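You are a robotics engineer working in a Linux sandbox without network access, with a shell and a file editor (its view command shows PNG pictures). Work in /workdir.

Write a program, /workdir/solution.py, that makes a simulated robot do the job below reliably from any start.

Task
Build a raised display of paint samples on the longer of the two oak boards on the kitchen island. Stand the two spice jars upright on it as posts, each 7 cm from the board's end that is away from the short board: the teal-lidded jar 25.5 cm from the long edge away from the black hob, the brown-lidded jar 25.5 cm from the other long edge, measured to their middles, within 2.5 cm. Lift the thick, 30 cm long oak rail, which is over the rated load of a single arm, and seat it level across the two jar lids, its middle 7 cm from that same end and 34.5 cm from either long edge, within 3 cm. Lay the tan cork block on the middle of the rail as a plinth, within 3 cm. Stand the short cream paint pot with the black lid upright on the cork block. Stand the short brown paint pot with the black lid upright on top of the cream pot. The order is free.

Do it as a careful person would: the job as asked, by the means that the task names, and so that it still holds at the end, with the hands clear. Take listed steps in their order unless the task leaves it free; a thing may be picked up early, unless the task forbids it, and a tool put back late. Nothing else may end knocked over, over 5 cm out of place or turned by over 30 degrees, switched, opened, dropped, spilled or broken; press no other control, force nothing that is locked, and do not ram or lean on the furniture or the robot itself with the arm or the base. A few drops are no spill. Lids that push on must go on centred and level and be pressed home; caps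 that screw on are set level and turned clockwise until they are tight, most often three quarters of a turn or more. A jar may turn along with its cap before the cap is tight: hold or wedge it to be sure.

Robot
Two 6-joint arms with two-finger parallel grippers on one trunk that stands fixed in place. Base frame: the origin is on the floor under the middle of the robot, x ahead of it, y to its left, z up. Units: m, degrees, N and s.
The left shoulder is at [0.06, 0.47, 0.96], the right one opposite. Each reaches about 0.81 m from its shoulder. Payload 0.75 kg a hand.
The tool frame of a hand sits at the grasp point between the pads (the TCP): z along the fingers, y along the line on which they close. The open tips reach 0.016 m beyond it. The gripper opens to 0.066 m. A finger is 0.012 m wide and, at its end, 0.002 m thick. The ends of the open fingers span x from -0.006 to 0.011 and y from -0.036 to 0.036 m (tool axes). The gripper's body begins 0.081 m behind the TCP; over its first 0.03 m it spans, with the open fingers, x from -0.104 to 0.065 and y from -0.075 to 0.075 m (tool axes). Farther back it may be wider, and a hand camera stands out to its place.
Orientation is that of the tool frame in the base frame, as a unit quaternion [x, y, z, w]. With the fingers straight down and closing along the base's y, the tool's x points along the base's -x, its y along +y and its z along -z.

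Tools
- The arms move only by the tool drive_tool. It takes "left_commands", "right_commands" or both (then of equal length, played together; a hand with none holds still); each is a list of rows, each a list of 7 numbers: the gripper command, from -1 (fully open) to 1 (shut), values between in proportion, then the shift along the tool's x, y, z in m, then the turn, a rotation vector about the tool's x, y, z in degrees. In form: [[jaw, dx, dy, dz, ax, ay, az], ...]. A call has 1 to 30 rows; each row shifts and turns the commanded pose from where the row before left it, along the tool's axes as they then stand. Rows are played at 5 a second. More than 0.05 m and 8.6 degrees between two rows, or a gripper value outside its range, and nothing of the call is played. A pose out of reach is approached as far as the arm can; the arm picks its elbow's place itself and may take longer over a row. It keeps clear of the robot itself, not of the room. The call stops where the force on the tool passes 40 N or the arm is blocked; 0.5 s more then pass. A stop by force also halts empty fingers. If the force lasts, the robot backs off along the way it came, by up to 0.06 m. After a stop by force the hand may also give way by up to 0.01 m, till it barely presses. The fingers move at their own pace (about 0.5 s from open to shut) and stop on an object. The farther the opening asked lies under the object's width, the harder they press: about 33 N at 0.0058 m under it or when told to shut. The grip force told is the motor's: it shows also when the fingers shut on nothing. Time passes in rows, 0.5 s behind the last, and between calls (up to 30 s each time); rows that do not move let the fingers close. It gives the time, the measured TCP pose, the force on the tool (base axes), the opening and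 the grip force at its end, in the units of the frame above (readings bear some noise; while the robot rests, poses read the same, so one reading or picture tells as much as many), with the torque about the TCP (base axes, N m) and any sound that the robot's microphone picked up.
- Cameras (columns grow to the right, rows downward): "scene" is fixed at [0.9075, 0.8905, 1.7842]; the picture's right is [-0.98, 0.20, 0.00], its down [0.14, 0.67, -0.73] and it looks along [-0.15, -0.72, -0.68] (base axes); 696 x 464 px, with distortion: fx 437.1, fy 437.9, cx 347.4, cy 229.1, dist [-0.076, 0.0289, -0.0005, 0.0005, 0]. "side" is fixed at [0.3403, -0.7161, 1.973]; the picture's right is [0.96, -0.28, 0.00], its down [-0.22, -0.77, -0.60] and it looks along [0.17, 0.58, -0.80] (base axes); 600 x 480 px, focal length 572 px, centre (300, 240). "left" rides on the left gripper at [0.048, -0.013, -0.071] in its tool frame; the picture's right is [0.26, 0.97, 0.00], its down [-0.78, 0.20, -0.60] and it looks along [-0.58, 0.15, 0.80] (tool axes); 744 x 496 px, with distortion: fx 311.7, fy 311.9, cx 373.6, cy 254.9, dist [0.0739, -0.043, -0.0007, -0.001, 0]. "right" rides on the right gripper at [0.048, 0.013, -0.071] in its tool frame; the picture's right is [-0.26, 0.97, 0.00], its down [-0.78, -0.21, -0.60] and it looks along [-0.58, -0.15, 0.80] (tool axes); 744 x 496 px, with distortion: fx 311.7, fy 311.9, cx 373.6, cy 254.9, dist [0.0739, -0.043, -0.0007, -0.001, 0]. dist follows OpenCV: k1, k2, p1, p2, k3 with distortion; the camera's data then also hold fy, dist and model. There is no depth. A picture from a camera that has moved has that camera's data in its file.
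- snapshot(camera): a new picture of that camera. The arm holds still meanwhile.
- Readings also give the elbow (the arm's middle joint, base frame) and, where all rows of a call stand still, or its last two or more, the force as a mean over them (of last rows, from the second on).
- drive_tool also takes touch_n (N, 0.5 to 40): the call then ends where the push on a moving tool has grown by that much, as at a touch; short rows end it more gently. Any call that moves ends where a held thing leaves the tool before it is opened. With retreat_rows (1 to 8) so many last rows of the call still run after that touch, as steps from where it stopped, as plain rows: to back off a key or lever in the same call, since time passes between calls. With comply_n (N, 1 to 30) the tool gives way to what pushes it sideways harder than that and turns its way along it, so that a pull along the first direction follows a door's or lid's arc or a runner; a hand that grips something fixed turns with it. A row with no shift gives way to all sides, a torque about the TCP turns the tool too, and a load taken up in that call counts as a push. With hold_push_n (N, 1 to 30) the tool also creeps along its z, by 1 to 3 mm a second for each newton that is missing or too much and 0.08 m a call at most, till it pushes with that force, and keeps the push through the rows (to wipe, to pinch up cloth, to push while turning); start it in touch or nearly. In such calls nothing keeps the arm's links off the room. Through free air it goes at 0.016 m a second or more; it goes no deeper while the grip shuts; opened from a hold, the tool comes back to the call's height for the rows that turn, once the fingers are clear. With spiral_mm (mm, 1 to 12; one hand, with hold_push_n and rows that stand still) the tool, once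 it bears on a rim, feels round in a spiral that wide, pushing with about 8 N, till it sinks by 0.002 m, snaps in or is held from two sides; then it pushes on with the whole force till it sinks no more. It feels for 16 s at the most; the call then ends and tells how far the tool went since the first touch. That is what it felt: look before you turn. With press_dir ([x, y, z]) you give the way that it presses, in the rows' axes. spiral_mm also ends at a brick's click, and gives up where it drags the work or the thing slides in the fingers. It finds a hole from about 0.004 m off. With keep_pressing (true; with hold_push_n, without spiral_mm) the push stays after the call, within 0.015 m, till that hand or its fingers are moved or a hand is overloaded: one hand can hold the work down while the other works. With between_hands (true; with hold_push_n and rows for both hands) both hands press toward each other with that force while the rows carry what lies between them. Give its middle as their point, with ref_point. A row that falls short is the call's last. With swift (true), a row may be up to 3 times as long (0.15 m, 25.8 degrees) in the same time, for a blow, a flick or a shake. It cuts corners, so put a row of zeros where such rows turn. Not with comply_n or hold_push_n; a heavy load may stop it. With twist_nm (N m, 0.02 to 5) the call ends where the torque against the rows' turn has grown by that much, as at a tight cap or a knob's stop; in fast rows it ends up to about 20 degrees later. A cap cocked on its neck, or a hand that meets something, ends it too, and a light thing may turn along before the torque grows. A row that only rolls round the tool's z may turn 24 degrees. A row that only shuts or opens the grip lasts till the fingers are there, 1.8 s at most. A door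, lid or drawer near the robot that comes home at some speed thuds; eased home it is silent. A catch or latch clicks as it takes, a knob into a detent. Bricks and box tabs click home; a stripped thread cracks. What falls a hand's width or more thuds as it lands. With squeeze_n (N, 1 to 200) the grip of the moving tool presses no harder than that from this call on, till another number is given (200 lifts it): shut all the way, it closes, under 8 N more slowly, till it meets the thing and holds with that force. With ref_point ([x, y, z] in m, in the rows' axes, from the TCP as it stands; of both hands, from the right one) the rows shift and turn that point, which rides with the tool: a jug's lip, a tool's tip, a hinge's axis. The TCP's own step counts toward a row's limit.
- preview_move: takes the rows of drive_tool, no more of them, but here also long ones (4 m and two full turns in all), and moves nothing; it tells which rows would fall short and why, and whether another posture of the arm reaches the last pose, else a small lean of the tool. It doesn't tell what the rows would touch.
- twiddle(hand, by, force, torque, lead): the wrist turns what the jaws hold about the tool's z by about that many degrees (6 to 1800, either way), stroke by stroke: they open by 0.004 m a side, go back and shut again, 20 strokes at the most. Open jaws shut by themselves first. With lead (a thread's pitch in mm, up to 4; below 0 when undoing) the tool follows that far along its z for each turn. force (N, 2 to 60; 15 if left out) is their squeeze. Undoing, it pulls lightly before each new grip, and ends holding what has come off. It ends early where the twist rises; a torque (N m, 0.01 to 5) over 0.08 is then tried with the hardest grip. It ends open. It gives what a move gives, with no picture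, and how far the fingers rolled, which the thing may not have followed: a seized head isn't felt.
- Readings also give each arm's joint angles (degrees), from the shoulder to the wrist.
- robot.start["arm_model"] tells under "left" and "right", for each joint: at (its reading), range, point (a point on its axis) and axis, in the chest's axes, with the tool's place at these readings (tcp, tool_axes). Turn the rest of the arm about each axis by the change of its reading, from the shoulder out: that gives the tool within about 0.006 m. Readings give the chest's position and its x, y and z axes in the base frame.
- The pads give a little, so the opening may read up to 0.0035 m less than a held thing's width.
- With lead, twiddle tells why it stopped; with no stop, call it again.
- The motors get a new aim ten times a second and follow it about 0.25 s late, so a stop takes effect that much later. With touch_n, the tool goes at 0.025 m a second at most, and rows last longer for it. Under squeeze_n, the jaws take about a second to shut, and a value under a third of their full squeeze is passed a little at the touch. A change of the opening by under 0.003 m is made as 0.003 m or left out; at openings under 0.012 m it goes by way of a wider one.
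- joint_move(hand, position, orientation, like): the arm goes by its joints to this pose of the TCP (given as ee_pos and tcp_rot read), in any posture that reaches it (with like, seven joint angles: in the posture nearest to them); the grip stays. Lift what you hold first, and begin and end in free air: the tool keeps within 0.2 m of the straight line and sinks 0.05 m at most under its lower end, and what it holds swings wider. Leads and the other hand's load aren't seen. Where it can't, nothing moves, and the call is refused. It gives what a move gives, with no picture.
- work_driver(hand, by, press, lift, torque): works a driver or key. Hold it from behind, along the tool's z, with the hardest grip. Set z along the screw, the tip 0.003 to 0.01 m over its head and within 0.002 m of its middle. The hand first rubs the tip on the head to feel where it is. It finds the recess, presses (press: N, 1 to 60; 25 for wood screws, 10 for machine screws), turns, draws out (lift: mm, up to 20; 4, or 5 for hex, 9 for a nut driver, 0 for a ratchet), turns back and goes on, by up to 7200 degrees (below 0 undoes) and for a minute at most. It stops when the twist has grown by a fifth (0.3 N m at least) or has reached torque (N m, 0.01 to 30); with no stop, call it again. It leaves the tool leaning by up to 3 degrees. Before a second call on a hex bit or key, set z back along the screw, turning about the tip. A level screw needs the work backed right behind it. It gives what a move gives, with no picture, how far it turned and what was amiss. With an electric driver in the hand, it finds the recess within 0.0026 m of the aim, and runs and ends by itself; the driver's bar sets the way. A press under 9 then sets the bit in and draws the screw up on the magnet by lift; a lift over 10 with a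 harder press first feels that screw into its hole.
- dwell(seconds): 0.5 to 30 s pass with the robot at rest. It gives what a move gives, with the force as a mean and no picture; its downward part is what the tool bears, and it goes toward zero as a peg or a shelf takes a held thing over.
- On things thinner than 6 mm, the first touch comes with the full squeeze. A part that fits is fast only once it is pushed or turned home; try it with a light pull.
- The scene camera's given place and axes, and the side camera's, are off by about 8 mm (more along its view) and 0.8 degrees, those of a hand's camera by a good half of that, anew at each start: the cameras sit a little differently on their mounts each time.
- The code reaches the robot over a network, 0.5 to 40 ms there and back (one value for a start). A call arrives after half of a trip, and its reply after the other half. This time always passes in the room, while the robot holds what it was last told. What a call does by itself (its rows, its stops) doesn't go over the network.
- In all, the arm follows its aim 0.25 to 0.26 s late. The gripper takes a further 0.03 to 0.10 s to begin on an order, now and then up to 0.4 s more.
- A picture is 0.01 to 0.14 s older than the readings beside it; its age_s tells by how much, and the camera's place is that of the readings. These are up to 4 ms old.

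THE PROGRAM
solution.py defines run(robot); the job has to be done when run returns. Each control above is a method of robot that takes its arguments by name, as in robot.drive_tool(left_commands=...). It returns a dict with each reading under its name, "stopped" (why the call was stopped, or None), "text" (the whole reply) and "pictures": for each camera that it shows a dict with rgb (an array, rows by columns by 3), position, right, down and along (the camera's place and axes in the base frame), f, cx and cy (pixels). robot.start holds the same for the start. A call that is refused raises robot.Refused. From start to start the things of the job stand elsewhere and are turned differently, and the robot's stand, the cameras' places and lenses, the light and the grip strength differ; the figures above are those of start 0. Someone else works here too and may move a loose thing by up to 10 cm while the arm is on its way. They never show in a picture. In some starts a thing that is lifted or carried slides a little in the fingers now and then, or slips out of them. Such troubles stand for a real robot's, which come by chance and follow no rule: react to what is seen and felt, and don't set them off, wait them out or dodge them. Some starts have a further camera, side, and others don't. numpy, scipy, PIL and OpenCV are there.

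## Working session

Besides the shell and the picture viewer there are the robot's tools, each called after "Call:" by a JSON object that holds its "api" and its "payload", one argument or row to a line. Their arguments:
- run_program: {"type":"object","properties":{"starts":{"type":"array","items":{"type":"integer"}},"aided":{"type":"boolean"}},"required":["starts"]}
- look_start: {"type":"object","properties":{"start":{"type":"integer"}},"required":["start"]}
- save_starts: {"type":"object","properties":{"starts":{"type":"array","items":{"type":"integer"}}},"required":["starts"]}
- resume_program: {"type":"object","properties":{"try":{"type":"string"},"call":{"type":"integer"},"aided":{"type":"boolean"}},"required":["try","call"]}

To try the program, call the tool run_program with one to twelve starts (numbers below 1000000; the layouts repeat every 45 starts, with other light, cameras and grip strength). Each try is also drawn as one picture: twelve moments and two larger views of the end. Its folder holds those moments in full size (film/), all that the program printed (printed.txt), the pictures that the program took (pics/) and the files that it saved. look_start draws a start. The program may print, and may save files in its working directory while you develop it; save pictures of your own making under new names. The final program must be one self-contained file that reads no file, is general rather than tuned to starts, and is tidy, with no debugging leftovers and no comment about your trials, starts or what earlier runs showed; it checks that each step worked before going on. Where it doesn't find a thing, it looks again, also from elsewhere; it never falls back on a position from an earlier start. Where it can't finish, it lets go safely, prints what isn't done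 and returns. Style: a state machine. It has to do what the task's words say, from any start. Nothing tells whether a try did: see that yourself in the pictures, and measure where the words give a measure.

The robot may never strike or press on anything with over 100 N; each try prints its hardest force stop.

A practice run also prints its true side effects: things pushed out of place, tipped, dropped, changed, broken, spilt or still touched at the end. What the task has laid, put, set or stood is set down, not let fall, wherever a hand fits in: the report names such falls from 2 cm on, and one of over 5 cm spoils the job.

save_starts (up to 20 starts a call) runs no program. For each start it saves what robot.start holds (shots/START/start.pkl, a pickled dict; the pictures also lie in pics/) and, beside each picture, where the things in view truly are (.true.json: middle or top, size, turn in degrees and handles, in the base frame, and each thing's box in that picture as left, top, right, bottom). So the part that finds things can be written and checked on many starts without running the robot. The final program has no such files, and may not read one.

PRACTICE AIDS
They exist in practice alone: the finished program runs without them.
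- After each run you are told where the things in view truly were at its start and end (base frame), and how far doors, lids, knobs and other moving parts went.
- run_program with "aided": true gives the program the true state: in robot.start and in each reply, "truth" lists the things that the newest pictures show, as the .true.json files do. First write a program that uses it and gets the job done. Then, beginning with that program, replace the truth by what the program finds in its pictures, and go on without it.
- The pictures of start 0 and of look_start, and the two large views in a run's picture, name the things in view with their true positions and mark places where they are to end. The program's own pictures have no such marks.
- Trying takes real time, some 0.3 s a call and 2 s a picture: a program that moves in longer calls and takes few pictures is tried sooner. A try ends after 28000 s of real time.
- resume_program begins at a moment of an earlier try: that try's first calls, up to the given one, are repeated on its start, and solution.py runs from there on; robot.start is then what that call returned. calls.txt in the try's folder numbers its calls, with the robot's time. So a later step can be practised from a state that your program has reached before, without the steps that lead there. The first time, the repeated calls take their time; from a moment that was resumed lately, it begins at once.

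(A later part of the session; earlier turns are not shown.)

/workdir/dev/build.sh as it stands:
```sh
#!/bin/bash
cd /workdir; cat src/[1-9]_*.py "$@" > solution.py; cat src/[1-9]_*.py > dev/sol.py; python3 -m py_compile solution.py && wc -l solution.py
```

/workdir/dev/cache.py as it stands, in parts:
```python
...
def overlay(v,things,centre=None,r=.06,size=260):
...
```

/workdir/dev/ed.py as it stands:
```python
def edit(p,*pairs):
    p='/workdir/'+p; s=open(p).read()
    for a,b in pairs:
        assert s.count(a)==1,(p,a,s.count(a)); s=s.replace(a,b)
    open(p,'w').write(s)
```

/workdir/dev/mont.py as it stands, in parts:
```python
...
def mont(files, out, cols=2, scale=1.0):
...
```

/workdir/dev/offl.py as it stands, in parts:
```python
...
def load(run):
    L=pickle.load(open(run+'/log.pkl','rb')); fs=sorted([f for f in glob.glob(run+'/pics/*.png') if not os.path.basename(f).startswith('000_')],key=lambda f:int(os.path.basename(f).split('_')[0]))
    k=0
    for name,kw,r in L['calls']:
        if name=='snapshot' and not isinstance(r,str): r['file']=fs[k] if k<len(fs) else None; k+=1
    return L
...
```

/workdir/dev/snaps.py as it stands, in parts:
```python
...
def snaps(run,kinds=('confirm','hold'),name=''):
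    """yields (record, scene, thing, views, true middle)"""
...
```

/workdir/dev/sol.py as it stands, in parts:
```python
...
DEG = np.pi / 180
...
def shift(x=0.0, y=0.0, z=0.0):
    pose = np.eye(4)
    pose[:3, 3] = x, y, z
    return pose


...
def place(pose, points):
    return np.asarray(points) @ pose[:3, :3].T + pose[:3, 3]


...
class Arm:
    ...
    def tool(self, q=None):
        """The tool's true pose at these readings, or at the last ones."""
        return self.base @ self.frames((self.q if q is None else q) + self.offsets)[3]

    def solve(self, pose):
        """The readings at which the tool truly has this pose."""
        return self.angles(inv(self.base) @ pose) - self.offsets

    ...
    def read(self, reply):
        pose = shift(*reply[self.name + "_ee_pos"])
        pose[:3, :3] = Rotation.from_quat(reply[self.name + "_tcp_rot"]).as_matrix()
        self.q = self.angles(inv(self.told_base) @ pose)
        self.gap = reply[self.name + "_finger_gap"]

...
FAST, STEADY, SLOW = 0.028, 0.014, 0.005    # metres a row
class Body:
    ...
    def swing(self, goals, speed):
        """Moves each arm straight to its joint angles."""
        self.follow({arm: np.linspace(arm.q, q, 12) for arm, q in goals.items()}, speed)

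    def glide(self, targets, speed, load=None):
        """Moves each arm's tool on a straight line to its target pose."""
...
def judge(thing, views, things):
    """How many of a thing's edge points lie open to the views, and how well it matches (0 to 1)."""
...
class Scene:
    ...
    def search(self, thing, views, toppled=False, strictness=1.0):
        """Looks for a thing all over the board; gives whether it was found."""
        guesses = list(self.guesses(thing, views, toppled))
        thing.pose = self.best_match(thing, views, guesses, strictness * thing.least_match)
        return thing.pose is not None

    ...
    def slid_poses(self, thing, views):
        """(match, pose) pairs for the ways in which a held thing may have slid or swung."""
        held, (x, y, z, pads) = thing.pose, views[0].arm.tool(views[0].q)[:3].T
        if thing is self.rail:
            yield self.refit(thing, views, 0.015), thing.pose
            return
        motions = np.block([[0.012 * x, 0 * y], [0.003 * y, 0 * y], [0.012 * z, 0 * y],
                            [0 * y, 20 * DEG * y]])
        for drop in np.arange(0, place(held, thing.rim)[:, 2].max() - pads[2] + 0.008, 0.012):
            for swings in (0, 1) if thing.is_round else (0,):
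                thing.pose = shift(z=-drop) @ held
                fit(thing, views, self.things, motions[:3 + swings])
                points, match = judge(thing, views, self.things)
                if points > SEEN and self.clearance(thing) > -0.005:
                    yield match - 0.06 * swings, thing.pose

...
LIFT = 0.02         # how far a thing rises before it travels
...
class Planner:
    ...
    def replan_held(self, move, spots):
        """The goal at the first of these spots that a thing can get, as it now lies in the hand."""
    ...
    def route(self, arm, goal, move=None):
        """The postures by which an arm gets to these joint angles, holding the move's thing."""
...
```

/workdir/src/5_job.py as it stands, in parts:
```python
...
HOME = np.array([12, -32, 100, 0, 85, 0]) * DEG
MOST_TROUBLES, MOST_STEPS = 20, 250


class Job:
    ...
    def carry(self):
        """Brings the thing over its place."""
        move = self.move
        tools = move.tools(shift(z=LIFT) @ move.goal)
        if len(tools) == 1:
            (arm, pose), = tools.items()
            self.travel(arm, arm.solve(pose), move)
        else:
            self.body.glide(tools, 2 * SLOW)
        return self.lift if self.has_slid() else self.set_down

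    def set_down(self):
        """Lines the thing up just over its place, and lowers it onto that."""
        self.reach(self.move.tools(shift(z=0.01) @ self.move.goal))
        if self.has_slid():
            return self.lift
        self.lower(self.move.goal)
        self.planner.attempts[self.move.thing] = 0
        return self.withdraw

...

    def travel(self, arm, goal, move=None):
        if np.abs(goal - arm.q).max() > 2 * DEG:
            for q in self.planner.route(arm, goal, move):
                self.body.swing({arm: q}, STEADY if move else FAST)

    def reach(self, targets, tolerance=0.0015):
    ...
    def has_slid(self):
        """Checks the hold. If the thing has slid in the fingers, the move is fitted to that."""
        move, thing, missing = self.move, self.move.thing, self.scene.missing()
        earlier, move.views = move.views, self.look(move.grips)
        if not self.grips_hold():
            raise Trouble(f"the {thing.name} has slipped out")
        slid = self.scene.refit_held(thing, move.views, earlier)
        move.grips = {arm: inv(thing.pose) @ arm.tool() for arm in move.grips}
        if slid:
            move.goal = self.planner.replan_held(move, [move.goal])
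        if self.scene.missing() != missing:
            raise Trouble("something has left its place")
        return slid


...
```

```bash
cd /workdir/dev; python3 - <<'E'
import pickle,numpy as np,re
def show(run,a,b,h):
    L=pickle.load(open('../runs/%s/log.pkl'%run,'rb')); print(run)
    for i in range(a,b):
        n,kw,r=L['calls'][i]
        if n!='snapshot': print(' ',i+1,n,len(kw.get(h+'_commands',[])),r.get('t'),r[h+'_ee_pos'],r[h+'_finger_gap'],r[h+'_grip_force'],[l for l in r['text'].splitlines() if 'sound' in l or 'heard' in l or 'thud' in l])
show('022_start175',220,230,'left')
for run,h in (('022_start179','right'),('022_start166','left'),('019_start94','right'),('019_start100','right')):
    for l in open('../runs/%s/log.txt'%run):
        if 'left the tool' in l: i=int(l[1:].split()[0]); show(run,i-3,i+1,h)
for run,h in (('019_start100','right'),('019_start112','left')):
    l=[l for l in open('../runs/%s/log.txt'%run) if 'SLID' in l][0]; i=int(l[1:].split()[0]); show(run,i-7,i,h)
E
cat t_show.py; ls ../runs/022_start175/pics | sed -n '60,80p' | tr '\n' ' '
```

```text
022_start175
  221 drive_tool 4 313.1 [0.5071, 0.2847, 0.9378] 0.0384 33.2 []
  222 drive_tool 7 315.0 [0.5078, 0.2844, 0.9521] 0.0384 33.3 []
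  223 dwell 0 316.1 [0.508, 0.2844, 0.9526] 0.0384 33.0 []
  225 drive_tool 7 319.6 [0.5271, 0.3236, 0.9775] 0.0353 33.0 []
  226 drive_tool 12 322.5 [0.525, 0.2943, 1.084] 0.0353 32.6 []
  227 drive_tool 24 327.9 [0.4092, 0.2306, 1.1419] 0.0353 32.9 ['heard: thud, thud, thud, thud']
  228 drive_tool 10 330.4 [0.4229, 0.1436, 1.1166] 0.035 32.7 []
  229 dwell 0 331.4 [0.423, 0.1434, 1.117] 0.035 33.2 []
022_start179
  280 dwell 0 412.0 [0.4094, -0.3049, 0.9551] 0.0382 33.6 []
  282 drive_tool 18 414.5 [0.4247, -0.2736, 1.0039] 0.0 24.5 []
  283 dwell 0 415.6 [0.4247, -0.2736, 1.004] 0.0 24.1 []
022_start179
  333 dwell 0 522.5 [0.4431, -0.2864, 0.9579] 0.0384 33.4 []
  335 drive_tool 8 525.4 [0.422, -0.2767, 1.0063] 0.0 26.2 []
  336 dwell 0 526.5 [0.422, -0.2767, 1.0063] 0.0 25.5 []
022_start166
  235 dwell 0 349.4 [0.5483, 0.2243, 0.9586] 0.0376 33.0 []
  237 drive_tool 9 354.2 [0.5435, 0.2945, 0.9904] 0.0 26.0 []
  238 dwell 0 355.2 [0.5434, 0.2945, 0.9903] 0.0 25.9 []
019_start94
  256 dwell 0 364.4 [0.4162, -0.2541, 0.9613] 0.0371 32.4 []
  258 drive_tool 22 367.1 [0.4222, -0.2081, 1.0201] 0.0 25.5 []
  259 dwell 0 368.1 [0.4221, -0.2081, 1.02] 0.0 24.9 []
019_start100
  263 dwell 0 375.1 [0.4163, -0.2687, 0.9566] 0.0371 33.1 []
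  265 drive_tool 21 378.0 [0.4335, -0.2121, 1.0194] 0.0 23.3 []
  266 dwell 0 379.1 [0.4336, -0.2121, 1.0196] 0.0 23.6 []
019_start100
  105 drive_tool 4 147.3 [0.393, -0.1644, 0.9665] 0.0409 33.1 []
  106 drive_tool 7 149.2 [0.3925, -0.1645, 0.9833] 0.0409 33.1 []
  107 dwell 0 150.3 [0.3929, -0.1645, 0.984] 0.0409 32.7 []
  109 drive_tool 12 153.3 [0.4136, -0.0478, 0.9864] 0.0357 31.6 []
  110 dwell 0 154.3 [0.4136, -0.0475, 0.9864] 0.0357 32.2 []
019_start112
  184 dwell 0 254.6 [0.4014, 0.3331, 0.9483] 0.057 32.9 []
  186 drive_tool 30 261.8 [0.4345, 0.2117, 1.1406] 0.057 33.4 []
  187 drive_tool 30 268.3 [0.4208, 0.0567, 1.134] 0.057 32.6 []
  188 drive_tool 8 270.4 [0.41, 0.0348, 1.0892] 0.057 33.0 []
  189 dwell 0 271.4 [0.4099, 0.0347, 1.089] 0.057 32.6 []
from snaps import *
# t_show.py run:name:i,j,...  
ims=[]
for a in sys.argv[1:]:
    run,name,idx=a.split(':'); D=list(snaps('../runs/'+run,name=name))
    for i in map(int,idx.split(',')):
        s,S,t,V,mid=D[i]
        for v in V[:1]:
            cs=[np.log(face_colours(t,p,v,S.things)+.1)@COLOUR_AXES for p in t.parts]
            ims.append(label(overlay(v,S.things)[:380,110:640].copy(),'%s %s %s %d %.2f'%(run[4:],os.path.basename(v.file)[:-4],s['kind'],*judge(t,[v],S.things)),'wood %s'%v.wood.round(),*['%.2f %.2f %.2f'%tuple(np.median(c,0)) for c in cs if len(c)]))
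mont(ims,'../view/a.png',min(4,len(ims)),.75)
062_right.png 066_left.json 066_left.png 067_right.json 067_right.png 072_left.json 072_left.png 076_left.json 076_left.png 079_left.json 079_left.png 083_left.json 083_left.png 088_left.json 088_left.png 091_left.json 091_left.png 099_left.json 099_left.png 109_left.json 109_left.png 
```

```bash
cd /workdir; python3 - <<'E'
import sys; sys.path.insert(0,'dev')
from ed import edit
edit('src/5_job.py',('''        """Brings the thing over its place."""
        move = self.move
        tools = move.tools(shift(z=LIFT) @ move.goal)
        if len(tools) == 1:
            (arm, pose), = tools.items()
            self.travel(arm, arm.solve(pose), move)
        else:
            self.body.glide(tools, 2 * SLOW)
        return self.lift if self.has_slid() else self.set_down
''','''        """Brings the thing over its place by stages, and checks the hold after each."""
        move = self.move
        tools = move.tools(shift(z=LIFT) @ move.goal)
        if len(tools) == 2:
            self.body.glide(tools, 2 * SLOW)
            return self.lift if self.has_slid() else self.set_down
        (arm, pose), = tools.items()
        for q in self.planner.route(arm, arm.solve(pose), move):
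            stages = int(norm((arm.tool(q) - arm.tool())[:3, 3]) / STAGE) + 1
            for stop in np.linspace(arm.q, q, stages + 1)[1:]:
                self.body.swing({arm: stop}, STEADY)
                if self.has_slid():
                    return self.lift
        return self.set_down
'''),
('''    def travel(self, arm, goal, move=None):
        if np.abs(goal - arm.q).max() > 2 * DEG:
            for q in self.planner.route(arm, goal, move):
                self.body.swing({arm: q}, STEADY if move else FAST)
''','''    def travel(self, arm, goal):
        if np.abs(goal - arm.q).max() > 2 * DEG:
            for q in self.planner.route(arm, goal):
                self.body.swing({arm: q}, FAST)
'''),
('''MOST_TROUBLES, MOST_STEPS = 20, 250
''','''STAGE = 0.09    # how far one hand carries a thing between two checks of its hold
MOST_TROUBLES, MOST_STEPS = 20, 250
'''),
('''        """Checks the hold. If the thing has slid in the fingers, the move is fitted to that."""
''','''        """Checks the hold. If the thing has slid in the fingers, the move is fitted to that.

        What is to be stacked then goes to the nearer end of its way, if need be to be taken anew.
        """
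'''),
('''            move.goal = self.planner.replan_held(move, [move.goal])
''','''            ends = [move.goal, self.taken_from] if thing in self.display.supports else [move.goal]
            ends.sort(key=lambda end: norm(end[:3, 3] - thing.foot))
            move.goal = self.planner.replan_held(move, ends)
'''))
E
bash dev/build.sh dev/hook.py dev/tail.py; python3 - <<'E'
import glob,re,collections,numpy as np
R=collections.defaultdict(list)
for r in sorted(glob.glob('/workdir/runs/01[569]_*')+glob.glob('/workdir/runs/02*')):
    for l in open(r+'/log.txt'):
        m=re.search(r'hold (\w+) (.*?) \[.* err \[(.*?)\] truetilt (\d+) \[(.*?), (.*?)\] gap',l)
        if m and max(abs(float(x)) for x in m[3].split())<8: R[m[2]].append((float(m[6]),float(m[5])))
for k,x in R.items(): print(k,len(x),sorted(x)[:6],np.median(x,0))
E
cat dev/t_slid.py
```

```text
1759 solution.py
teal-lidded jar 144 [(0.53, 52.0), (0.53, 52.0), (0.57, 57.0), (0.57, 60.0), (0.58, 55.0), (0.58, 60.0)] [ 0.68 58.  ]
brown-lidded jar 147 [(0.51, 51.0), (0.54, 59.0), (0.56, 55.0), (0.57, 63.0), (0.58, 55.0), (0.61, 55.0)] [ 0.75 56.  ]
rail 142 [(0.39, 48.0), (0.45, 97.0), (0.52, 39.0), (0.52, 48.0), (0.52, 59.0), (0.52, 95.0)] [ 0.69 84.  ]
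cork block 143 [(0.2, 26.0), (0.2, 26.0), (0.31, 43.0), (0.31, 44.0), (0.35, 26.0), (0.36, 35.0)] [ 0.85 42.  ]
cream pot 151 [(0.27, 50.0), (0.29, 48.0), (0.39, 38.0), (0.39, 38.0), (0.41, 37.0), (0.45, 48.0)] [ 0.89 45.  ]
brown pot 142 [(0.34, 45.0), (0.36, 44.0), (0.37, 35.0), (0.39, 37.0), (0.45, 46.0), (0.48, 45.0)] [ 0.775 44.   ]
from snaps import *
for run in sys.argv[1:]:
    for s,S,t,V,mid in snaps(run,('hold',)):
        t.pose=s['before']
        if mid is None or not .005<norm(t.middle-mid)<.05: continue
        e=(t.middle-mid)*1000; r=S.refit_held(t,V); print(run[-11:],os.path.basename(V[0].file)[:5],t.name[:7],e.round(),r,((t.middle-mid)*1000).round(),'tilt %.0f'%(np.arccos(min(1,t.pose[2,2]))/DEG))
```

```bash
cd /workdir; python3 - <<'E'
import sys; sys.path.insert(0,'dev')
from ed import edit
edit('src/5_job.py',('''        self.planner.attempts[self.move.thing] = 0
''',''),
('''            ends = [move.goal, self.taken_from] if thing in self.display.supports else [move.goal]
''','''            ends = [move.goal]
            if thing in self.display.supports and self.planner.attempts[thing] < 4:
                ends.append(self.taken_from)
'''))
E
bash dev/build.sh dev/hook.py dev/tail.py; cd dev; cat > t_slid2.py <<'E'
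from snaps import *
ims=[]
for a in sys.argv[1:]:
    run,name,i=a.split(':'); s,S,t,V,mid=next(itertools.islice(snaps('../runs/'+run,('hold',),name),int(i),None)); t.pose=s['before']
    if '175' in run: S.cork.pose=S.rail.pose=None
    print(a,'before',((t.middle-mid)*1000).round(),'%d %.2f'%judge(t,V,S.things))
    R=sorted(S.slid_poses(t,V),key=first)
    for m,t.pose in R[-4:]: print('   %.2f'%m,((t.middle-mid)*1000).round(),'tilt %.0f'%(np.arccos(min(1,t.pose[2,2]))/DEG),judge(t,V,S.things)[0])
    ims.append(overlay(V[0],[t])[:380,130:600].copy())
mont(ims,'../view/a.png',3,1)
E
OMP_NUM_THREADS=1 python3 t_slid2.py 022_start175:cream:1 021_start105:cream:0 019_start112:cork:1
```

```text
1760 solution.py
022_start175:cream:1 before [-1.  1. 34.] 42 0.10
   0.34 [-5.  5. 12.] tilt 0 50
   0.61 [-2.  2.  5.] tilt 21 73
   0.62 [ 2. -2.  5.] tilt 0 63
   0.72 [1. 0. 1.] tilt 17 74Traceback (most recent call last):
  File "/workdir/dev/t_slid2.py", line 4, in <module>
    run,name,i=a.split(':'); s,S,t,V,mid=next(itertools.islice(snaps('../runs/'+run,('hold',),name),int(i),None)); t.pose=s['before']
                                         ~~~~^^^^^^^^^^^^^^^^^^^^^^^^^^^^^^^^^^^^^^^^^^^^^^^^^^^^^^^^^^^^^^^^^^^^
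  File "/workdir/dev/snaps.py", line 5, in snaps
    L=load(run); shots=[(kw['camera'],r) for n,kw,r in L['calls'] if n=='snapshot']; f=open(run+'/snaps.pkl','rb'); arms={h:Arm(h,L['start']) for h in ('left','right')}
                                                                                                                            ~~~^^^^^^^^^^^^^^
  File "/workdir/dev/sol.py", line 126, in __init__
    self.told_mount = inv(self.told_tool(self.q)) @ camera_pose(start["pictures"][name])
                                                                ~~~~~~~~~~~~~~~~~^^^^^^
KeyError: 'right'
```

View /workdir/view/a.png

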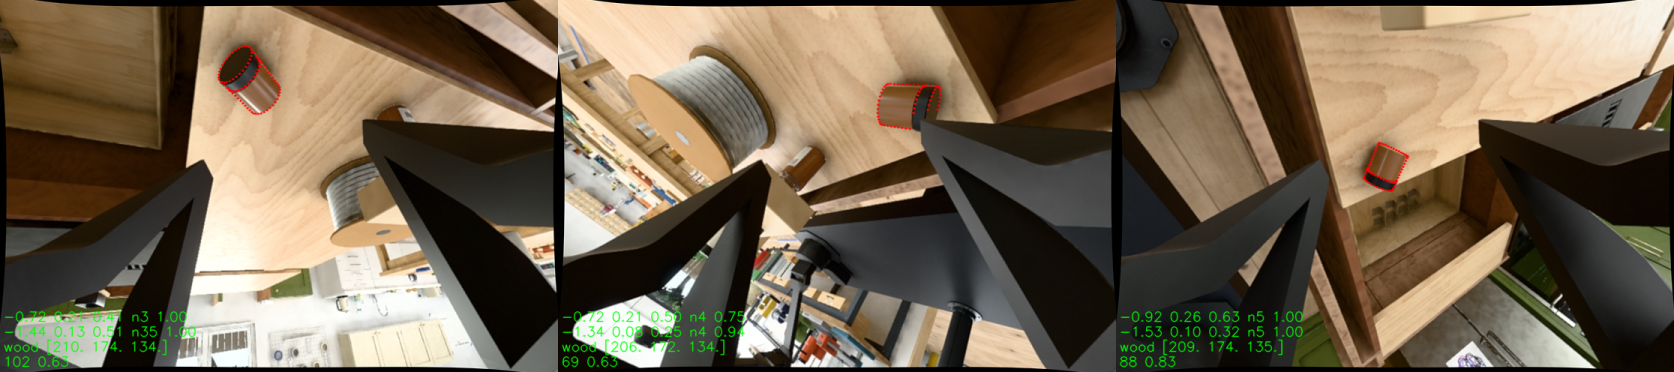

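```bash
cd /workdir/dev; OMP_NUM_THREADS=1 python3 t_slid2.py 019_start112:cork:1; sed -i 's/for swings in (0, 1) if thing.is_round else (0,):/for swings in (0, 1):/' sol.py;  OMP_NUM_THREADS=1 python3 t_slid2.py 022_start175:cream:1 019_start112:cork:0 019_start112:cork:1 | tail -10
```

```text
019_start112:cork:1 before [-1.  2. 13.] 42 0.27
   0.27 [-5. -0.  8.] tilt 1 40
   0.37 [ 0. -1.  8.] tilt 1 42
019_start112:cork:0 before [-2.  0. -0.] 42 0.51
   0.31 [-5.  2. -9.] tilt 0 58
   0.41 [-6.  4.  3.] tilt 15 67
   0.79 [-4.  0.  2.] tilt 0 43
   0.81 [-2.  0. -2.] tilt 4 39
019_start112:cork:1 before [-1.  2. 13.] 42 0.27
   0.27 [-5. -0.  8.] tilt 1 40
   0.33 [-1. -2.  4.] tilt 4 44
   0.37 [ 0. -1.  8.] tilt 1 42
   0.51 [-2. -0.  5.] tilt 10 61
```

View /workdir/view/a.png

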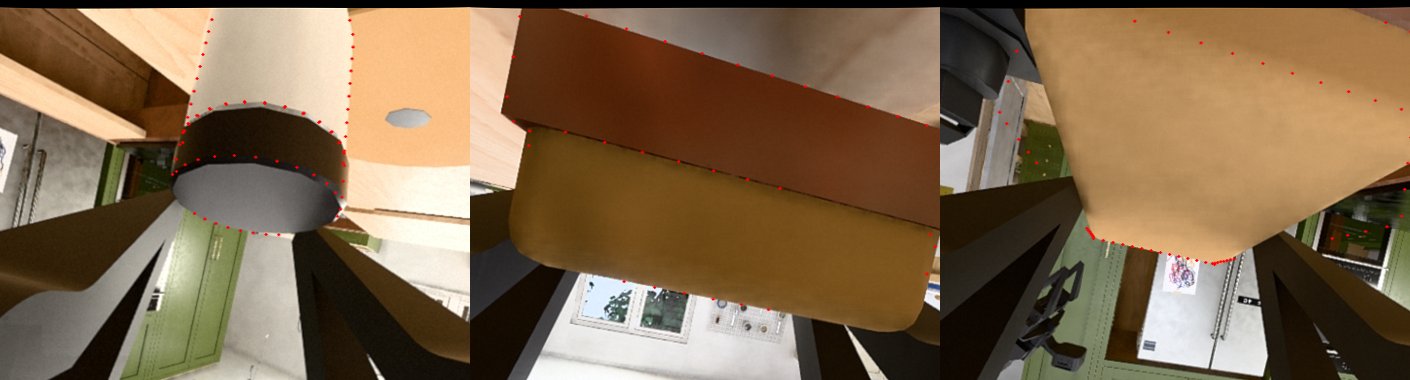

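```bash
cd /workdir; sed -i 's/for swings in (0, 1) if thing.is_round else (0,):/for swings in (0, 1):/' src/3_things.py; bash dev/build.sh dev/hook.py dev/tail.py
```

```text
1760 solution.py
```

Call:
{"api": "run_program", "payload": {
  "starts": [175,179,166,112,100,94,181,184,185,186,187,189],
  "aided": true
}}

```text
start 175: the program ran to its end; ended at 573 s after 415 calls; force stops 0; side effects: none; picture: runs/023_start175/film.png
truly, at the start (base frame, m): spice jar middle [0.39, 0.35, 0.954], turned 180.0 degrees; long oak board top [0.884, 0.15, 0.904], turned 180.0 degrees; spice jar middle [0.39, -0.07, 0.954], turned 180.0 degrees; oak plinth rail middle [0.57, 0.14, 1.034], turned -90.0 degrees; cork sanding block middle [0.4, 0.44, 0.918], turned 180.0 degrees; cream touch-up paint pot middle [0.504, 0.285, 0.928], turned -66.0 degrees; brown touch-up paint pot middle [0.41, -0.16, 0.928], turned 180.0 degrees; lid middle [0.39, 0.35, 0.998], turned 180.0 degrees; white cable drum middle [0.57, 0.14, 0.959], turned -180.0 degrees; lid middle [0.39, -0.07, 0.998], turned 180.0 degrees
truly, at the end (base frame, m): spice jar middle [0.412, 0.225, 0.954], turned 165.0 degrees; long oak board top [0.884, 0.15, 0.904], turned -180.0 degrees; spice jar middle [0.41, 0.045, 0.954], turned -145.0 degrees; oak plinth rail middle [0.415, 0.135, 1.027], turned -91.0 degrees; cork sanding block middle [0.413, 0.137, 1.061], turned 90.0 degrees; cream touch-up paint pot middle [0.415, 0.14, 1.099], turned -26.0 degrees; brown touch-up paint pot middle [0.415, 0.14, 1.147], turned 154.0 degrees; lid middle [0.412, 0.225, 0.998], turned 165.0 degrees; lid middle [0.41, 0.045, 0.998], turned -145.0 degrees; white cable drum middle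 [0.57, 0.14, 0.959], turned 180.0 degrees
The display is built.

start 179: the program ran to its end; ended at 498 s after 346 calls; force stops 0; side effects: none; picture: runs/023_start179/film.png
truly, at the start (base frame, m): spice jar middle [0.39, 0.2, 0.954], turned 180.0 degrees; long oak board top [0.884, 0.0, 0.904], turned 180.0 degrees; spice jar middle [0.39, -0.22, 0.954], turned 180.0 degrees; oak plinth rail middle [0.57, -0.01, 1.034], turned -90.0 degrees; cork sanding block middle [0.4, 0.29, 0.918], turned 180.0 degrees; cream touch-up paint pot middle [0.514, 0.146, 0.928], turned -138.0 degrees; brown touch-up paint pot middle [0.41, -0.31, 0.928], turned 180.0 degrees; lid middle [0.39, 0.2, 0.998], turned 180.0 degrees; lid middle [0.39, -0.22, 0.998], turned 180.0 degrees; white cable drum middle [0.57, -0.01, 0.959], turned 180.0 degrees
truly, at the end (base frame, m): spice jar middle [0.411, 0.074, 0.954], turned 171.0 degrees; long oak board top [0.884, 0.0, 0.904], turned 180.0 degrees; spice jar middle [0.412, -0.102, 0.954], turned -155.0 degrees; oak plinth rail middle [0.41, -0.014, 1.027], turned -89.0 degrees; cork sanding block middle [0.411, -0.021, 1.061], turned 90.0 degrees; cream touch-up paint pot middle [0.412, -0.019, 1.099], turned -97.0 degrees; brown touch-up paint pot middle [0.412, -0.019, 1.147], turned -123.0 degrees; lid middle [0.412, -0.102, 0.998], turned -155.0 degrees; lid middle [0.411, 0.074, 0.998], turned 171.0 degrees
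The display is built.

start 166: the program ran to its end; ended at 525 s after 355 calls; force stops 0; side effects: none; picture: runs/023_start166/film.png
truly, at the start (base frame, m): spice jar middle [0.44, 0.3, 0.954], turned -180.0 degrees; long oak board top [0.934, 0.1, 0.904], turned -180.0 degrees; spice jar middle [0.44, -0.12, 0.954], turned -180.0 degrees; oak plinth rail middle [0.62, 0.09, 1.034], turned -90.0 degrees; cork sanding block middle [0.45, 0.39, 0.918], turned -180.0 degrees; cream touch-up paint pot middle [0.541, 0.222, 0.928], turned -87.0 degrees; brown touch-up paint pot middle [0.46, -0.21, 0.928], turned -180.0 degrees; lid middle [0.44, 0.3, 0.998], turned 180.0 degrees; lid middle [0.44, -0.12, 0.998], turned 180.0 degrees; white cable drum middle [0.62, 0.09, 0.959], turned 180.0 degrees
truly, at the end (base frame, m): spice jar middle [0.461, 0.176, 0.954], turned 165.0 degrees; long oak board top [0.934, 0.1, 0.904], turned -180.0 degrees; spice jar middle [0.462, -0.002, 0.954], turned 172.0 degrees; oak plinth rail middle [0.463, 0.088, 1.027], turned -90.0 degrees; cork sanding block middle [0.465, 0.088, 1.061], turned 91.0 degrees; cream touch-up paint pot middle [0.464, 0.091, 1.099], turned -43.0 degrees; brown touch-up paint pot middle [0.463, 0.093, 1.147], turned -172.0 degrees; lid middle [0.461, 0.176, 0.998], turned 165.0 degrees
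The display is built.

start 112: the program ran to its end; ended at 480 s after 342 calls; force stops 0; side effects: none; picture: runs/023_start112/film.png
truly, at the start (base frame, m): spice jar middle [0.39, 0.25, 0.954], turned -180.0 degrees; long oak board top [0.884, 0.05, 0.904], turned -180.0 degrees; spice jar middle [0.39, -0.17, 0.954], turned -180.0 degrees; oak plinth rail middle [0.57, 0.04, 1.034], turned -90.0 degrees; cork sanding block middle [0.4, 0.34, 0.918], turned -180.0 degrees; cream touch-up paint pot middle [0.57, 0.266, 0.928], turned -145.0 degrees; brown touch-up paint pot middle [0.41, -0.26, 0.928], turned -180.0 degrees; lid middle [0.39, 0.25, 0.998], turned 180.0 degrees; lid middle [0.39, -0.17, 0.998], turned 180.0 degrees; white cable drum middle [0.57, 0.04, 0.959], turned 180.0 degrees
truly, at the end (base frame, m): spice jar middle [0.412, 0.127, 0.954], turned 170.0 degrees; long oak board top [0.884, 0.05, 0.904], turned -180.0 degrees; spice jar middle [0.414, -0.05, 0.954], turned 171.0 degrees; oak plinth rail middle [0.413, 0.041, 1.027], turned -89.0 degrees; cork sanding block middle [0.415, 0.039, 1.061], turned 91.0 degrees; cream touch-up paint pot middle [0.415, 0.043, 1.099], turned -163.0 degrees; brown touch-up paint pot middle [0.416, 0.042, 1.147], turned -171.0 degrees; lid middle [0.412, 0.127, 0.998], turned 170.0 degrees; lid middle [0.414, -0.05, 0.998], turned 171.0 degrees
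truly, parts that move: right island door turns from 0 (shut) to 100 (open) degrees: 0 at the start, 0 to 0 on the way, 0 at the end
The display is built.

start 100: the program ran to its end; ended at 502 s after 346 calls; force stops 0; side effects: none; picture: runs/023_start100/film.png
truly, at the start (base frame, m): spice jar middle [0.39, 0.25, 0.954], turned 180.0 degrees; long oak board top [0.884, 0.05, 0.904], turned 180.0 degrees; spice jar middle [0.39, -0.17, 0.954], turned 180.0 degrees; oak plinth rail middle [0.57, 0.04, 1.034], turned -90.0 degrees; cork sanding block middle [0.4, 0.34, 0.918], turned 180.0 degrees; cream touch-up paint pot middle [0.498, 0.19, 0.928], turned -161.0 degrees; brown touch-up paint pot middle [0.41, -0.26, 0.928], turned 180.0 degrees; lid middle [0.39, 0.25, 0.998], turned 180.0 degrees; lid middle [0.39, -0.17, 0.998], turned 180.0 degrees; white cable drum middle [0.57, 0.04, 0.959], turned 180.0 degrees
truly, at the end (base frame, m): spice jar middle [0.414, 0.126, 0.954], turned 174.0 degrees; long oak board top [0.884, 0.05, 0.904], turned -180.0 degrees; spice jar middle [0.413, -0.051, 0.954], turned 174.0 degrees; oak plinth rail middle [0.413, 0.04, 1.027], turned -89.0 degrees; cork sanding block middle [0.415, 0.038, 1.061], turned 89.0 degrees; cream touch-up paint pot middle [0.414, 0.038, 1.099], turned -138.0 degrees; brown touch-up paint pot middle [0.413, 0.035, 1.147], turned 178.0 degrees; lid middle [0.414, 0.126, 0.998], turned 174.0 degrees; lid middle [0.413, -0.051, 0.998], turned 174.0 degrees
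The display is built.

start 94: the program ran to its end; ended at 557 s after 366 calls; force stops 0; side effects: none; picture: runs/023_start94/film.png
truly, at the start (base frame, m): spice jar middle [0.39, 0.25, 0.954], turned 180.0 degrees; long oak board top [0.884, 0.05, 0.904], turned 180.0 degrees; spice jar middle [0.39, -0.17, 0.954], turned 180.0 degrees; oak plinth rail middle [0.57, 0.04, 1.034], turned -90.0 degrees; cork sanding block middle [0.4, 0.34, 0.918], turned 180.0 degrees; cream touch-up paint pot middle [0.579, 0.316, 0.928], turned 101.0 degrees; brown touch-up paint pot middle [0.41, -0.26, 0.928], turned 180.0 degrees; lid middle [0.39, 0.25, 0.998], turned 180.0 degrees; lid middle [0.39, -0.17, 0.998], turned 180.0 degrees; white cable drum middle [0.57, 0.04, 0.959], turned 180.0 degrees
truly, at the end (base frame, m): spice jar middle [0.413, 0.128, 0.954], turned 172.0 degrees; long oak board top [0.884, 0.05, 0.904], turned 180.0 degrees; spice jar middle [0.41, -0.052, 0.954], turned 175.0 degrees; oak plinth rail middle [0.413, 0.039, 1.027], turned -91.0 degrees; cork sanding block middle [0.414, 0.038, 1.061], turned 89.0 degrees; cream touch-up paint pot middle [0.415, 0.04, 1.099], turned 83.0 degrees; brown touch-up paint pot middle [0.414, 0.04, 1.147], turned -170.0 degrees; lid middle [0.413, 0.128, 0.998], turned 172.0 degrees; lid middle [0.41, -0.052, 0.998], turned 175.0 degrees
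truly, parts that move: right island door turns from 0 (shut) to 100 (open) degrees: 0 at the start, 0 to 0 on the way, 0 at the end
The display is built.

start 181: the program ran to its end; ended at 526 s after 365 calls; force stops 0; side effects: none; picture: runs/023_start181/film.png
truly, at the start (base frame, m): spice jar middle [0.39, 0.25, 0.954], turned 180.0 degrees; long oak board top [0.884, 0.05, 0.904], turned 180.0 degrees; spice jar middle [0.39, -0.17, 0.954], turned 180.0 degrees; oak plinth rail middle [0.57, 0.04, 1.034], turned -90.0 degrees; cork sanding block middle [0.4, 0.34, 0.918], turned 180.0 degrees; cream touch-up paint pot middle [0.553, 0.335, 0.928], turned 159.0 degrees; brown touch-up paint pot middle [0.41, -0.26, 0.928], turned 180.0 degrees; lid middle [0.39, 0.25, 0.998], turned 180.0 degrees; lid middle [0.39, -0.17, 0.998], turned 180.0 degrees; white cable drum middle [0.57, 0.04, 0.959], turned 180.0 degrees
truly, at the end (base frame, m): spice jar middle [0.412, 0.127, 0.954], turned 170.0 degrees; long oak board top [0.884, 0.05, 0.904], turned 180.0 degrees; spice jar middle [0.412, -0.053, 0.954], turned 174.0 degrees; oak plinth rail middle [0.415, 0.039, 1.027], turned -87.0 degrees; cork sanding block middle [0.414, 0.037, 1.061], turned 89.0 degrees; cream touch-up paint pot middle [0.414, 0.039, 1.099], turned 155.0 degrees; brown touch-up paint pot middle [0.416, 0.038, 1.147], turned -126.0 degrees; lid middle [0.412, 0.127, 0.998], turned 170.0 degrees; lid middle [0.412, -0.053, 0.998], turned 174.0 degrees
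The display is built.

start 184: the program ran to its end; ended at 516 s after 362 calls; force stops 0; side effects: none; picture: runs/023_start184/film.png
truly, at the start (base frame, m): spice jar middle [0.39, 0.25, 0.954], turned 180.0 degrees; long oak board top [0.884, 0.05, 0.904], turned 180.0 degrees; spice jar middle [0.39, -0.17, 0.954], turned 180.0 degrees; oak plinth rail middle [0.57, 0.04, 1.034], turned -90.0 degrees; cork sanding block middle [0.4, 0.34, 0.918], turned 180.0 degrees; cream touch-up paint pot middle [0.579, 0.316, 0.928], turned 101.0 degrees; brown touch-up paint pot middle [0.41, -0.26, 0.928], turned 180.0 degrees; lid middle [0.39, 0.25, 0.998], turned 180.0 degrees; lid middle [0.39, -0.17, 0.998], turned 180.0 degrees; white cable drum middle [0.57, 0.04, 0.959], turned 180.0 degrees
truly, at the end (base frame, m): spice jar middle [0.414, 0.125, 0.954], turned 170.0 degrees; long oak board top [0.884, 0.05, 0.904], turned -180.0 degrees; spice jar middle [0.412, -0.055, 0.954], turned 173.0 degrees; oak plinth rail middle [0.417, 0.035, 1.027], turned -91.0 degrees; cork sanding block middle [0.418, 0.034, 1.061], turned 89.0 degrees; cream touch-up paint pot middle [0.418, 0.037, 1.099], turned 82.0 degrees; brown touch-up paint pot middle [0.418, 0.037, 1.147], turned -171.0 degrees; lid middle [0.414, 0.125, 0.998], turned 170.0 degrees; lid middle [0.412, -0.055, 0.998], turned 173.0 degrees
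truly, parts that move: right island door turns from 0 (shut) to 100 (open) degrees: 0 at the start, 0 to 0 on the way, 0 at the end
The display is built.

start 185: the program ran to its end; ended at 488 s after 337 calls; force stops 0; side effects: none; picture: runs/023_start185/film.png
truly, at the start (base frame, m): spice jar middle [0.39, 0.2, 0.954], turned 180.0 degrees; long oak board top [0.884, 0.0, 0.904], turned 180.0 degrees; spice jar middle [0.39, -0.22, 0.954], turned 180.0 degrees; oak plinth rail middle [0.57, -0.01, 1.034], turned -90.0 degrees; cork sanding block middle [0.4, 0.29, 0.918], turned 180.0 degrees; cream touch-up paint pot middle [0.571, 0.235, 0.928], turned 46.0 degrees; brown touch-up paint pot middle [0.41, -0.31, 0.928], turned 180.0 degrees; lid middle [0.39, 0.2, 0.998], turned 180.0 degrees; lid middle [0.39, -0.22, 0.998], turned 180.0 degrees; white cable drum middle [0.57, -0.01, 0.959], turned 180.0 degrees
truly, at the end (base frame, m): spice jar middle [0.414, 0.077, 0.954], turned 171.0 degrees; long oak board top [0.884, 0.0, 0.904], turned -180.0 degrees; spice jar middle [0.411, -0.103, 0.954], turned -155.0 degrees; oak plinth rail middle [0.415, -0.013, 1.027], turned -92.0 degrees; cork sanding block middle [0.414, -0.015, 1.061], turned 90.0 degrees; cream touch-up paint pot middle [0.415, -0.015, 1.099], turned 48.0 degrees; brown touch-up paint pot middle [0.413, -0.016, 1.147], turned 177.0 degrees; lid middle [0.411, -0.103, 0.998], turned -155.0 degrees; lid middle [0.414, 0.077, 0.998], turned 171.0 degrees
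The display is built.

start 186: the program ran to its end; ended at 525 s after 359 calls; force stops 0; side effects: none; picture: runs/023_start186/film.png
truly, at the start (base frame, m): spice jar middle [0.39, 0.2, 0.954], turned 180.0 degrees; long oak board top [0.884, 0.0, 0.904], turned 180.0 degrees; spice jar middle [0.39, -0.22, 0.954], turned 180.0 degrees; oak plinth rail middle [0.57, -0.01, 1.034], turned -90.0 degrees; cork sanding block middle [0.4, 0.29, 0.918], turned 180.0 degrees; cream touch-up paint pot middle [0.55, 0.265, 0.928], turned -9.0 degrees; brown touch-up paint pot middle [0.41, -0.31, 0.928], turned 180.0 degrees; lid middle [0.39, -0.22, 0.998], turned 180.0 degrees; lid middle [0.39, 0.2, 0.998], turned 180.0 degrees
truly, at the end (base frame, m): spice jar middle [0.414, 0.079, 0.954], turned 174.0 degrees; long oak board top [0.884, 0.0, 0.904], turned 180.0 degrees; spice jar middle [0.412, -0.102, 0.954], turned -155.0 degrees; oak plinth rail middle [0.413, -0.01, 1.027], turned -89.0 degrees; cork sanding block middle [0.413, -0.011, 1.061], turned 88.0 degrees; cream touch-up paint pot middle [0.414, -0.011, 1.099], turned -8.0 degrees; brown touch-up paint pot middle [0.414, -0.011, 1.147], turned -137.0 degrees; lid middle [0.412, -0.102, 0.998], turned -155.0 degrees; lid middle [0.414, 0.079, 0.998], turned 174.0 degrees
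truly, parts that move: right island door turns from 0 (shut) to 100 (open) degrees: 0 at the start, 0 to 0 on the way, 0 at the end
The display is built.

start 187: the program ran to its end; ended at 496 s after 333 calls; force stops 0; side effects: none; picture: runs/023_start187/film.png
truly, at the start (base frame, m): spice jar middle [0.39, 0.3, 0.954], turned 180.0 degrees; long oak board top [0.884, 0.1, 0.904], turned 180.0 degrees; spice jar middle [0.39, -0.12, 0.954], turned 180.0 degrees; oak plinth rail middle [0.57, 0.09, 1.034], turned -90.0 degrees; cork sanding block middle [0.4, 0.39, 0.918], turned 180.0 degrees; cream touch-up paint pot middle [0.624, 0.328, 0.928], turned 179.0 degrees; brown touch-up paint pot middle [0.41, -0.21, 0.928], turned 180.0 degrees; lid middle [0.39, 0.3, 0.998], turned 180.0 degrees; lid middle [0.39, -0.12, 0.998], turned 180.0 degrees; white cable drum middle [0.57, 0.09, 0.959], turned -180.0 degrees
truly, at the end (base frame, m): spice jar middle [0.413, 0.177, 0.954], turned 168.0 degrees; long oak board top [0.884, 0.1, 0.904], turned -180.0 degrees; spice jar middle [0.412, -0.001, 0.954], turned 171.0 degrees; oak plinth rail middle [0.414, 0.087, 1.027], turned -88.0 degrees; cork sanding block middle [0.405, 0.083, 1.061], turned 89.0 degrees; cream touch-up paint pot middle [0.404, 0.085, 1.099], turned 145.0 degrees; brown touch-up paint pot middle [0.405, 0.084, 1.147], turned -143.0 degrees; lid middle [0.413, 0.177, 0.998], turned 168.0 degrees
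The display is built.

start 189: the program ran to its end; ended at 522 s after 358 calls; force stops 0; side effects: none; picture: runs/023_start189/film.png
truly, at the start (base frame, m): spice jar middle [0.39, 0.2, 0.954], turned -180.0 degrees; long oak board top [0.884, 0.0, 0.904], turned -180.0 degrees; spice jar middle [0.39, -0.22, 0.954], turned -180.0 degrees; oak plinth rail middle [0.57, -0.01, 1.034], turned -90.0 degrees; cork sanding block middle [0.4, 0.29, 0.918], turned -180.0 degrees; cream touch-up paint pot middle [0.536, 0.254, 0.928], turned 52.0 degrees; brown touch-up paint pot middle [0.41, -0.31, 0.928], turned -180.0 degrees; lid middle [0.39, 0.2, 0.998], turned 180.0 degrees; lid middle [0.39, -0.22, 0.998], turned 180.0 degrees; white cable drum middle [0.57, -0.01, 0.959], turned 180.0 degrees
truly, at the end (base frame, m): spice jar middle [0.413, 0.076, 0.954], turned 172.0 degrees; long oak board top [0.884, 0.0, 0.904], turned 180.0 degrees; spice jar middle [0.413, -0.102, 0.954], turned -156.0 degrees; oak plinth rail middle [0.416, -0.012, 1.027], turned -89.0 degrees; cork sanding block middle [0.415, -0.012, 1.061], turned 90.0 degrees; cream touch-up paint pot middle [0.415, -0.009, 1.099], turned 60.0 degrees; brown touch-up paint pot middle [0.415, -0.009, 1.147], turned 178.0 degrees; lid middle [0.413, -0.102, 0.998], turned -156.0 degrees; lid middle [0.413, 0.076, 0.998], turned 172.0 degrees
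The display is built.
```

```bash
cd /workdir; cp -r src keep/src_023; cat > dev/holds.py <<'E'
import glob,re,sys
for r in sys.argv[1:]:
    st=mv=None; n=0; moves=0
    for l in open(r+'/log.txt').read().splitlines():
        if 'STATE' in l: st=l.split()[-1]
        if 'MOVE' in l: mv=re.sub(r'\[.*?\]','',l).replace('MOVE','').split(); mv=mv[0][:7]+' '+mv[-2]; n=0
        m=re.search(r'hold (\w+) .* tilt (\S+) err \[(.*?)\] truetilt (\d+) (\[.*?\]) gap (\[.*?\]) dgrip \[(.*?)\]',l)
        if m:
            e=[float(x) for x in m[3].split()]
            if m[1]=='SLID' or n==0 and (max(map(abs,e))>7 or int(m[4])>5): n=1; print(r[5:],l.split()[0],st,mv,m[1],'err',e,'tilt',m[2],m[4],m[5],'dg',m[7])
        if 'left the tool' in l or 'slipped out' in l: print(r[5:],st,mv,'OUT',re.search(r'row \d+|slipped',l)[0])
        if 'LOSE' in l: print(r[5:],st,l[:120])
E
python3 dev/holds.py runs/023_*; grep "hold.*cork" runs/023_start187/log.txt | cut -c1-170
```

```text
023_start100 [189 carry cork p35 ok err [-3.7, 0.7, -0.6] tilt 9.1 9 [70.0, 0.83] dg -0.  0. -0.
023_start100 approach [218 305s]   LOSE cream pot [148.4 152.4  -0.8] yaw 0 tilt 0.0 err [-64.9 -20.   -0.8] truetilt 0 (85, 0.93)
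023_start100 [254 carry cream p40 ok err [-0.9, 0.2, -1.7] tilt 8.4 8 [36.0, 0.87] dg 0. 0. 0.
023_start100 [302 carry brown p35 ok err [-1.3, 0.6, -1.5] tilt 7.5 7 [39.0, 0.63] dg -0.  0.  0.
023_start112 [112 carry brown-l p60 SLID err [-0.3, 1.2, -3.7] tilt 0.2 1 [46.0, 0.8] dg  7.9 11.4 24.8
023_start112 [196 carry cork p35 ok err [-0.2, -3.2, 12.6] tilt 9.3 18 [44.0, 0.28] dg -2.1  2.  -0.2
023_start112 [205 carry cork p35 SLID err [-0.0, 1.3, -0.4] tilt 6.2 7 [53.0, 0.74] dg  7.8  0.9 12.5
023_start112 [294 carry brown p30 ok err [-0.3, 0.6, -0.6] tilt 6.9 7 [45.0, 0.88] dg  0.  0. -0.
023_start166 [201 carry cork p35 ok err [0.6, -1.2, -1.2] tilt 16.3 16 [42.0, 0.59] dg -0.  0. -0.
023_start166 [265 carry cream p30 ok err [1.5, -0.5, -0.4] tilt 6.3 6 [44.0, 0.77] dg 0. 0. 0.
023_start166 [307 carry brown p20 ok err [-0.5, 0.4, -0.8] tilt 5.7 6 [49.0, 0.56] dg -0.  0.  0.
023_start175 [193 lift cork p60 SLID err [-1.2, 0.9, 1.0] tilt 1.6 2 [57.0, 0.82] dg  0.8  0.8 12.8
023_start175 [280 carry cream p35 SLID err [-0.7, 0.5, -0.8] tilt 19.5 20 [72.0, 0.83] dg -0.5 -9.7 23.4
023_start175 [325 carry cream p35 ok err [-0.2, 1.8, -0.4] tilt 12.6 13 [43.0, 0.92] dg -0.6 -0.4  0. 
023_start175 [375 carry brown p25 ok err [-0.9, 1.0, -1.5] tilt 8.8 9 [47.0, 0.78] dg 0. 0. 0.
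023_start179 [205 carry cork p35 ok err [-0.3, 1.3, 3.2] tilt 8.2 8 [23.0, 0.18] dg  1.6 -0.2  0.1
023_start179 [258 carry cream p40 ok err [1.5, 1.0, -0.1] tilt 10.2 10 [47.0, 0.92] dg  0.  0. -0.
023_start181 approach [185 257s]   LOSE cork block [ 51.6 302.3   0. ] yaw 0 tilt 0.0 err [-56.7  39.9  -0. ] truetilt 0 (98, 0.9)
023_start181 [221 carry cork p35 ok err [-0.3, 0.5, 0.3] tilt 14.0 14 [42.0, 0.89] dg  0. -0. -0.
023_start181 [320 carry brown p30 ok err [0.2, -0.9, -1.0] tilt 7.0 7 [47.0, 0.81] dg -0. -0. -0.
023_start184 [214 carry cork p35 ok err [1.0, 1.8, -0.8] tilt 9.9 10 [29.0, 0.65] dg  0.  0. -0.
023_start184 [313 carry brown p30 ok err [-1.0, 1.2, -0.7] tilt 7.7 8 [43.0, 0.81] dg -0.  0. -0.
023_start185 [197 carry cork p35 ok err [-4.1, 1.3, -0.7] tilt 7.4 7 [35.0, 0.52] dg  0. -0.  0.
023_start186 [199 carry cork p35 ok err [-4.5, 1.1, -0.1] tilt 8.4 8 [27.0, 0.81] dg 0. 0. 0.
023_start186 approach [231 324s]   LOSE cream pot [198.7 276.8  -0.8] yaw 0 tilt 0.0 err [-79.6  36.4  -0.8] truetilt 0 (62, 0.24)
023_start187 [194 carry cork p35 ok err [-1.2, -0.9, -1.1] tilt 12.2 12 [40.0, 0.88] dg -0.  0.  0.
023_start187 [292 carry brown p25 ok err [0.6, -1.6, -1.3] tilt 6.3 6 [45.0, 0.87] dg 0. 0. 0.
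023_start189 [201 carry cork p35 ok err [0.1, -0.8, 0.3] tilt 8.2 8 [42.0, 0.86] dg 0. 0. 0.
023_start189 approach [232 321s]   LOSE cream pot [190.1 265.8  -0.8] yaw 0 tilt 0.0 err [42.8 81.4 -0.8] truetilt 0 (71, 0.27)
023_start189 [271 carry cream p35 ok err [1.3, -1.7, -1.4] tilt 6.9 7 [37.0, 0.86] dg -0. -0.  0.
023_start189 [320 carry brown p40 ok err [1.4, 0.7, -1.1] tilt 5.7 6 [46.0, 0.87] dg 0. 0. 0.
023_start94 approach [182 268s]   LOSE cork block [ 49.6 301.3   0. ] yaw -0 tilt 0.0 err [-6.7 71.9 -0. ] truetilt 0 (95, 0.12)
023_start94 [217 carry cork p30 ok err [-1.8, 0.4, 0.1] tilt 20.2 20 [33.0, 0.81] dg 0. 0. 0.
023_start94 [308 carry brown p30 ok err [1.3, -0.2, -1.4] tilt 6.1 6 [44.0, 0.82] dg 0. 0. 0.
023_start94 withdraw [336 487s]   LOSE brown pot [ 71.2   8.9 219. ] yaw 9 tilt 0.0 err [ 5.9  6.5 -0. ] truetilt 0 (64, 0.9)
[191 280s]   hold ok cork block [ 51.6 301.4  22.9] yaw 1 tilt 0.4 err [-1.7 -1.  -0.1] truetilt 0 [36.0, 0.89] gap [0.057] dgrip [-0.  -0.2 -0. ]
[194 286s]   hold ok cork block [119.3 305.2 122.2] yaw 9 tilt 12.2 err [-1.2 -0.9 -1.1] truetilt 12 [40.0, 0.88] gap [0.057] dgrip [-0.  0.  0.]
[197 290s]   hold ok cork block [120.2 276.1 178.2] yaw 9 tilt 17.8 err [-1.1 -1.1 -0.5] truetilt 18 [40.0, 0.88] gap [0.057] dgrip [0. 0. 0.]
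[200 295s]   hold ok cork block [ 79.9 199.5 224.1] yaw -12 tilt 28.9 err [-1.7  0.3  2.4] truetilt 27 [41.0, 0.47] gap [0.057] dgrip [ 0.1 -0.5  0.2]
[203 300s]   hold ok cork block [ 66.8 109.1 192.5] yaw -60 tilt 26.4 err [-0.9  0.6  2.1] truetilt 25 [43.0, 0.47] gap [0.057] dgrip [0.3 0.8 0.2]
[206 306s]   hold ok cork block [ 77.1  27.4 218.7] yaw -90 tilt 0.5 err [0.7 1.  0.7] truetilt 2 [40.0, 0.43] gap [0.057] dgrip [-1.2 -1.1  0. ]
[209 309s]   hold ok cork block [ 57.5  -2.9 161.2] yaw -91 tilt 0.1 err [0.3 0.7 1.2] truetilt 2 [41.0, 0.44] gap [0.057] dgrip [ 0. -0.  0.]
[212 312s]   hold ok cork block [ 56.7  -3.1 152.4] yaw -90 tilt 0.3 err [0.4 0.5 1.4] truetilt 2 [41.0, 0.44] gap [0.057] dgrip [0. 0. 0.]
```

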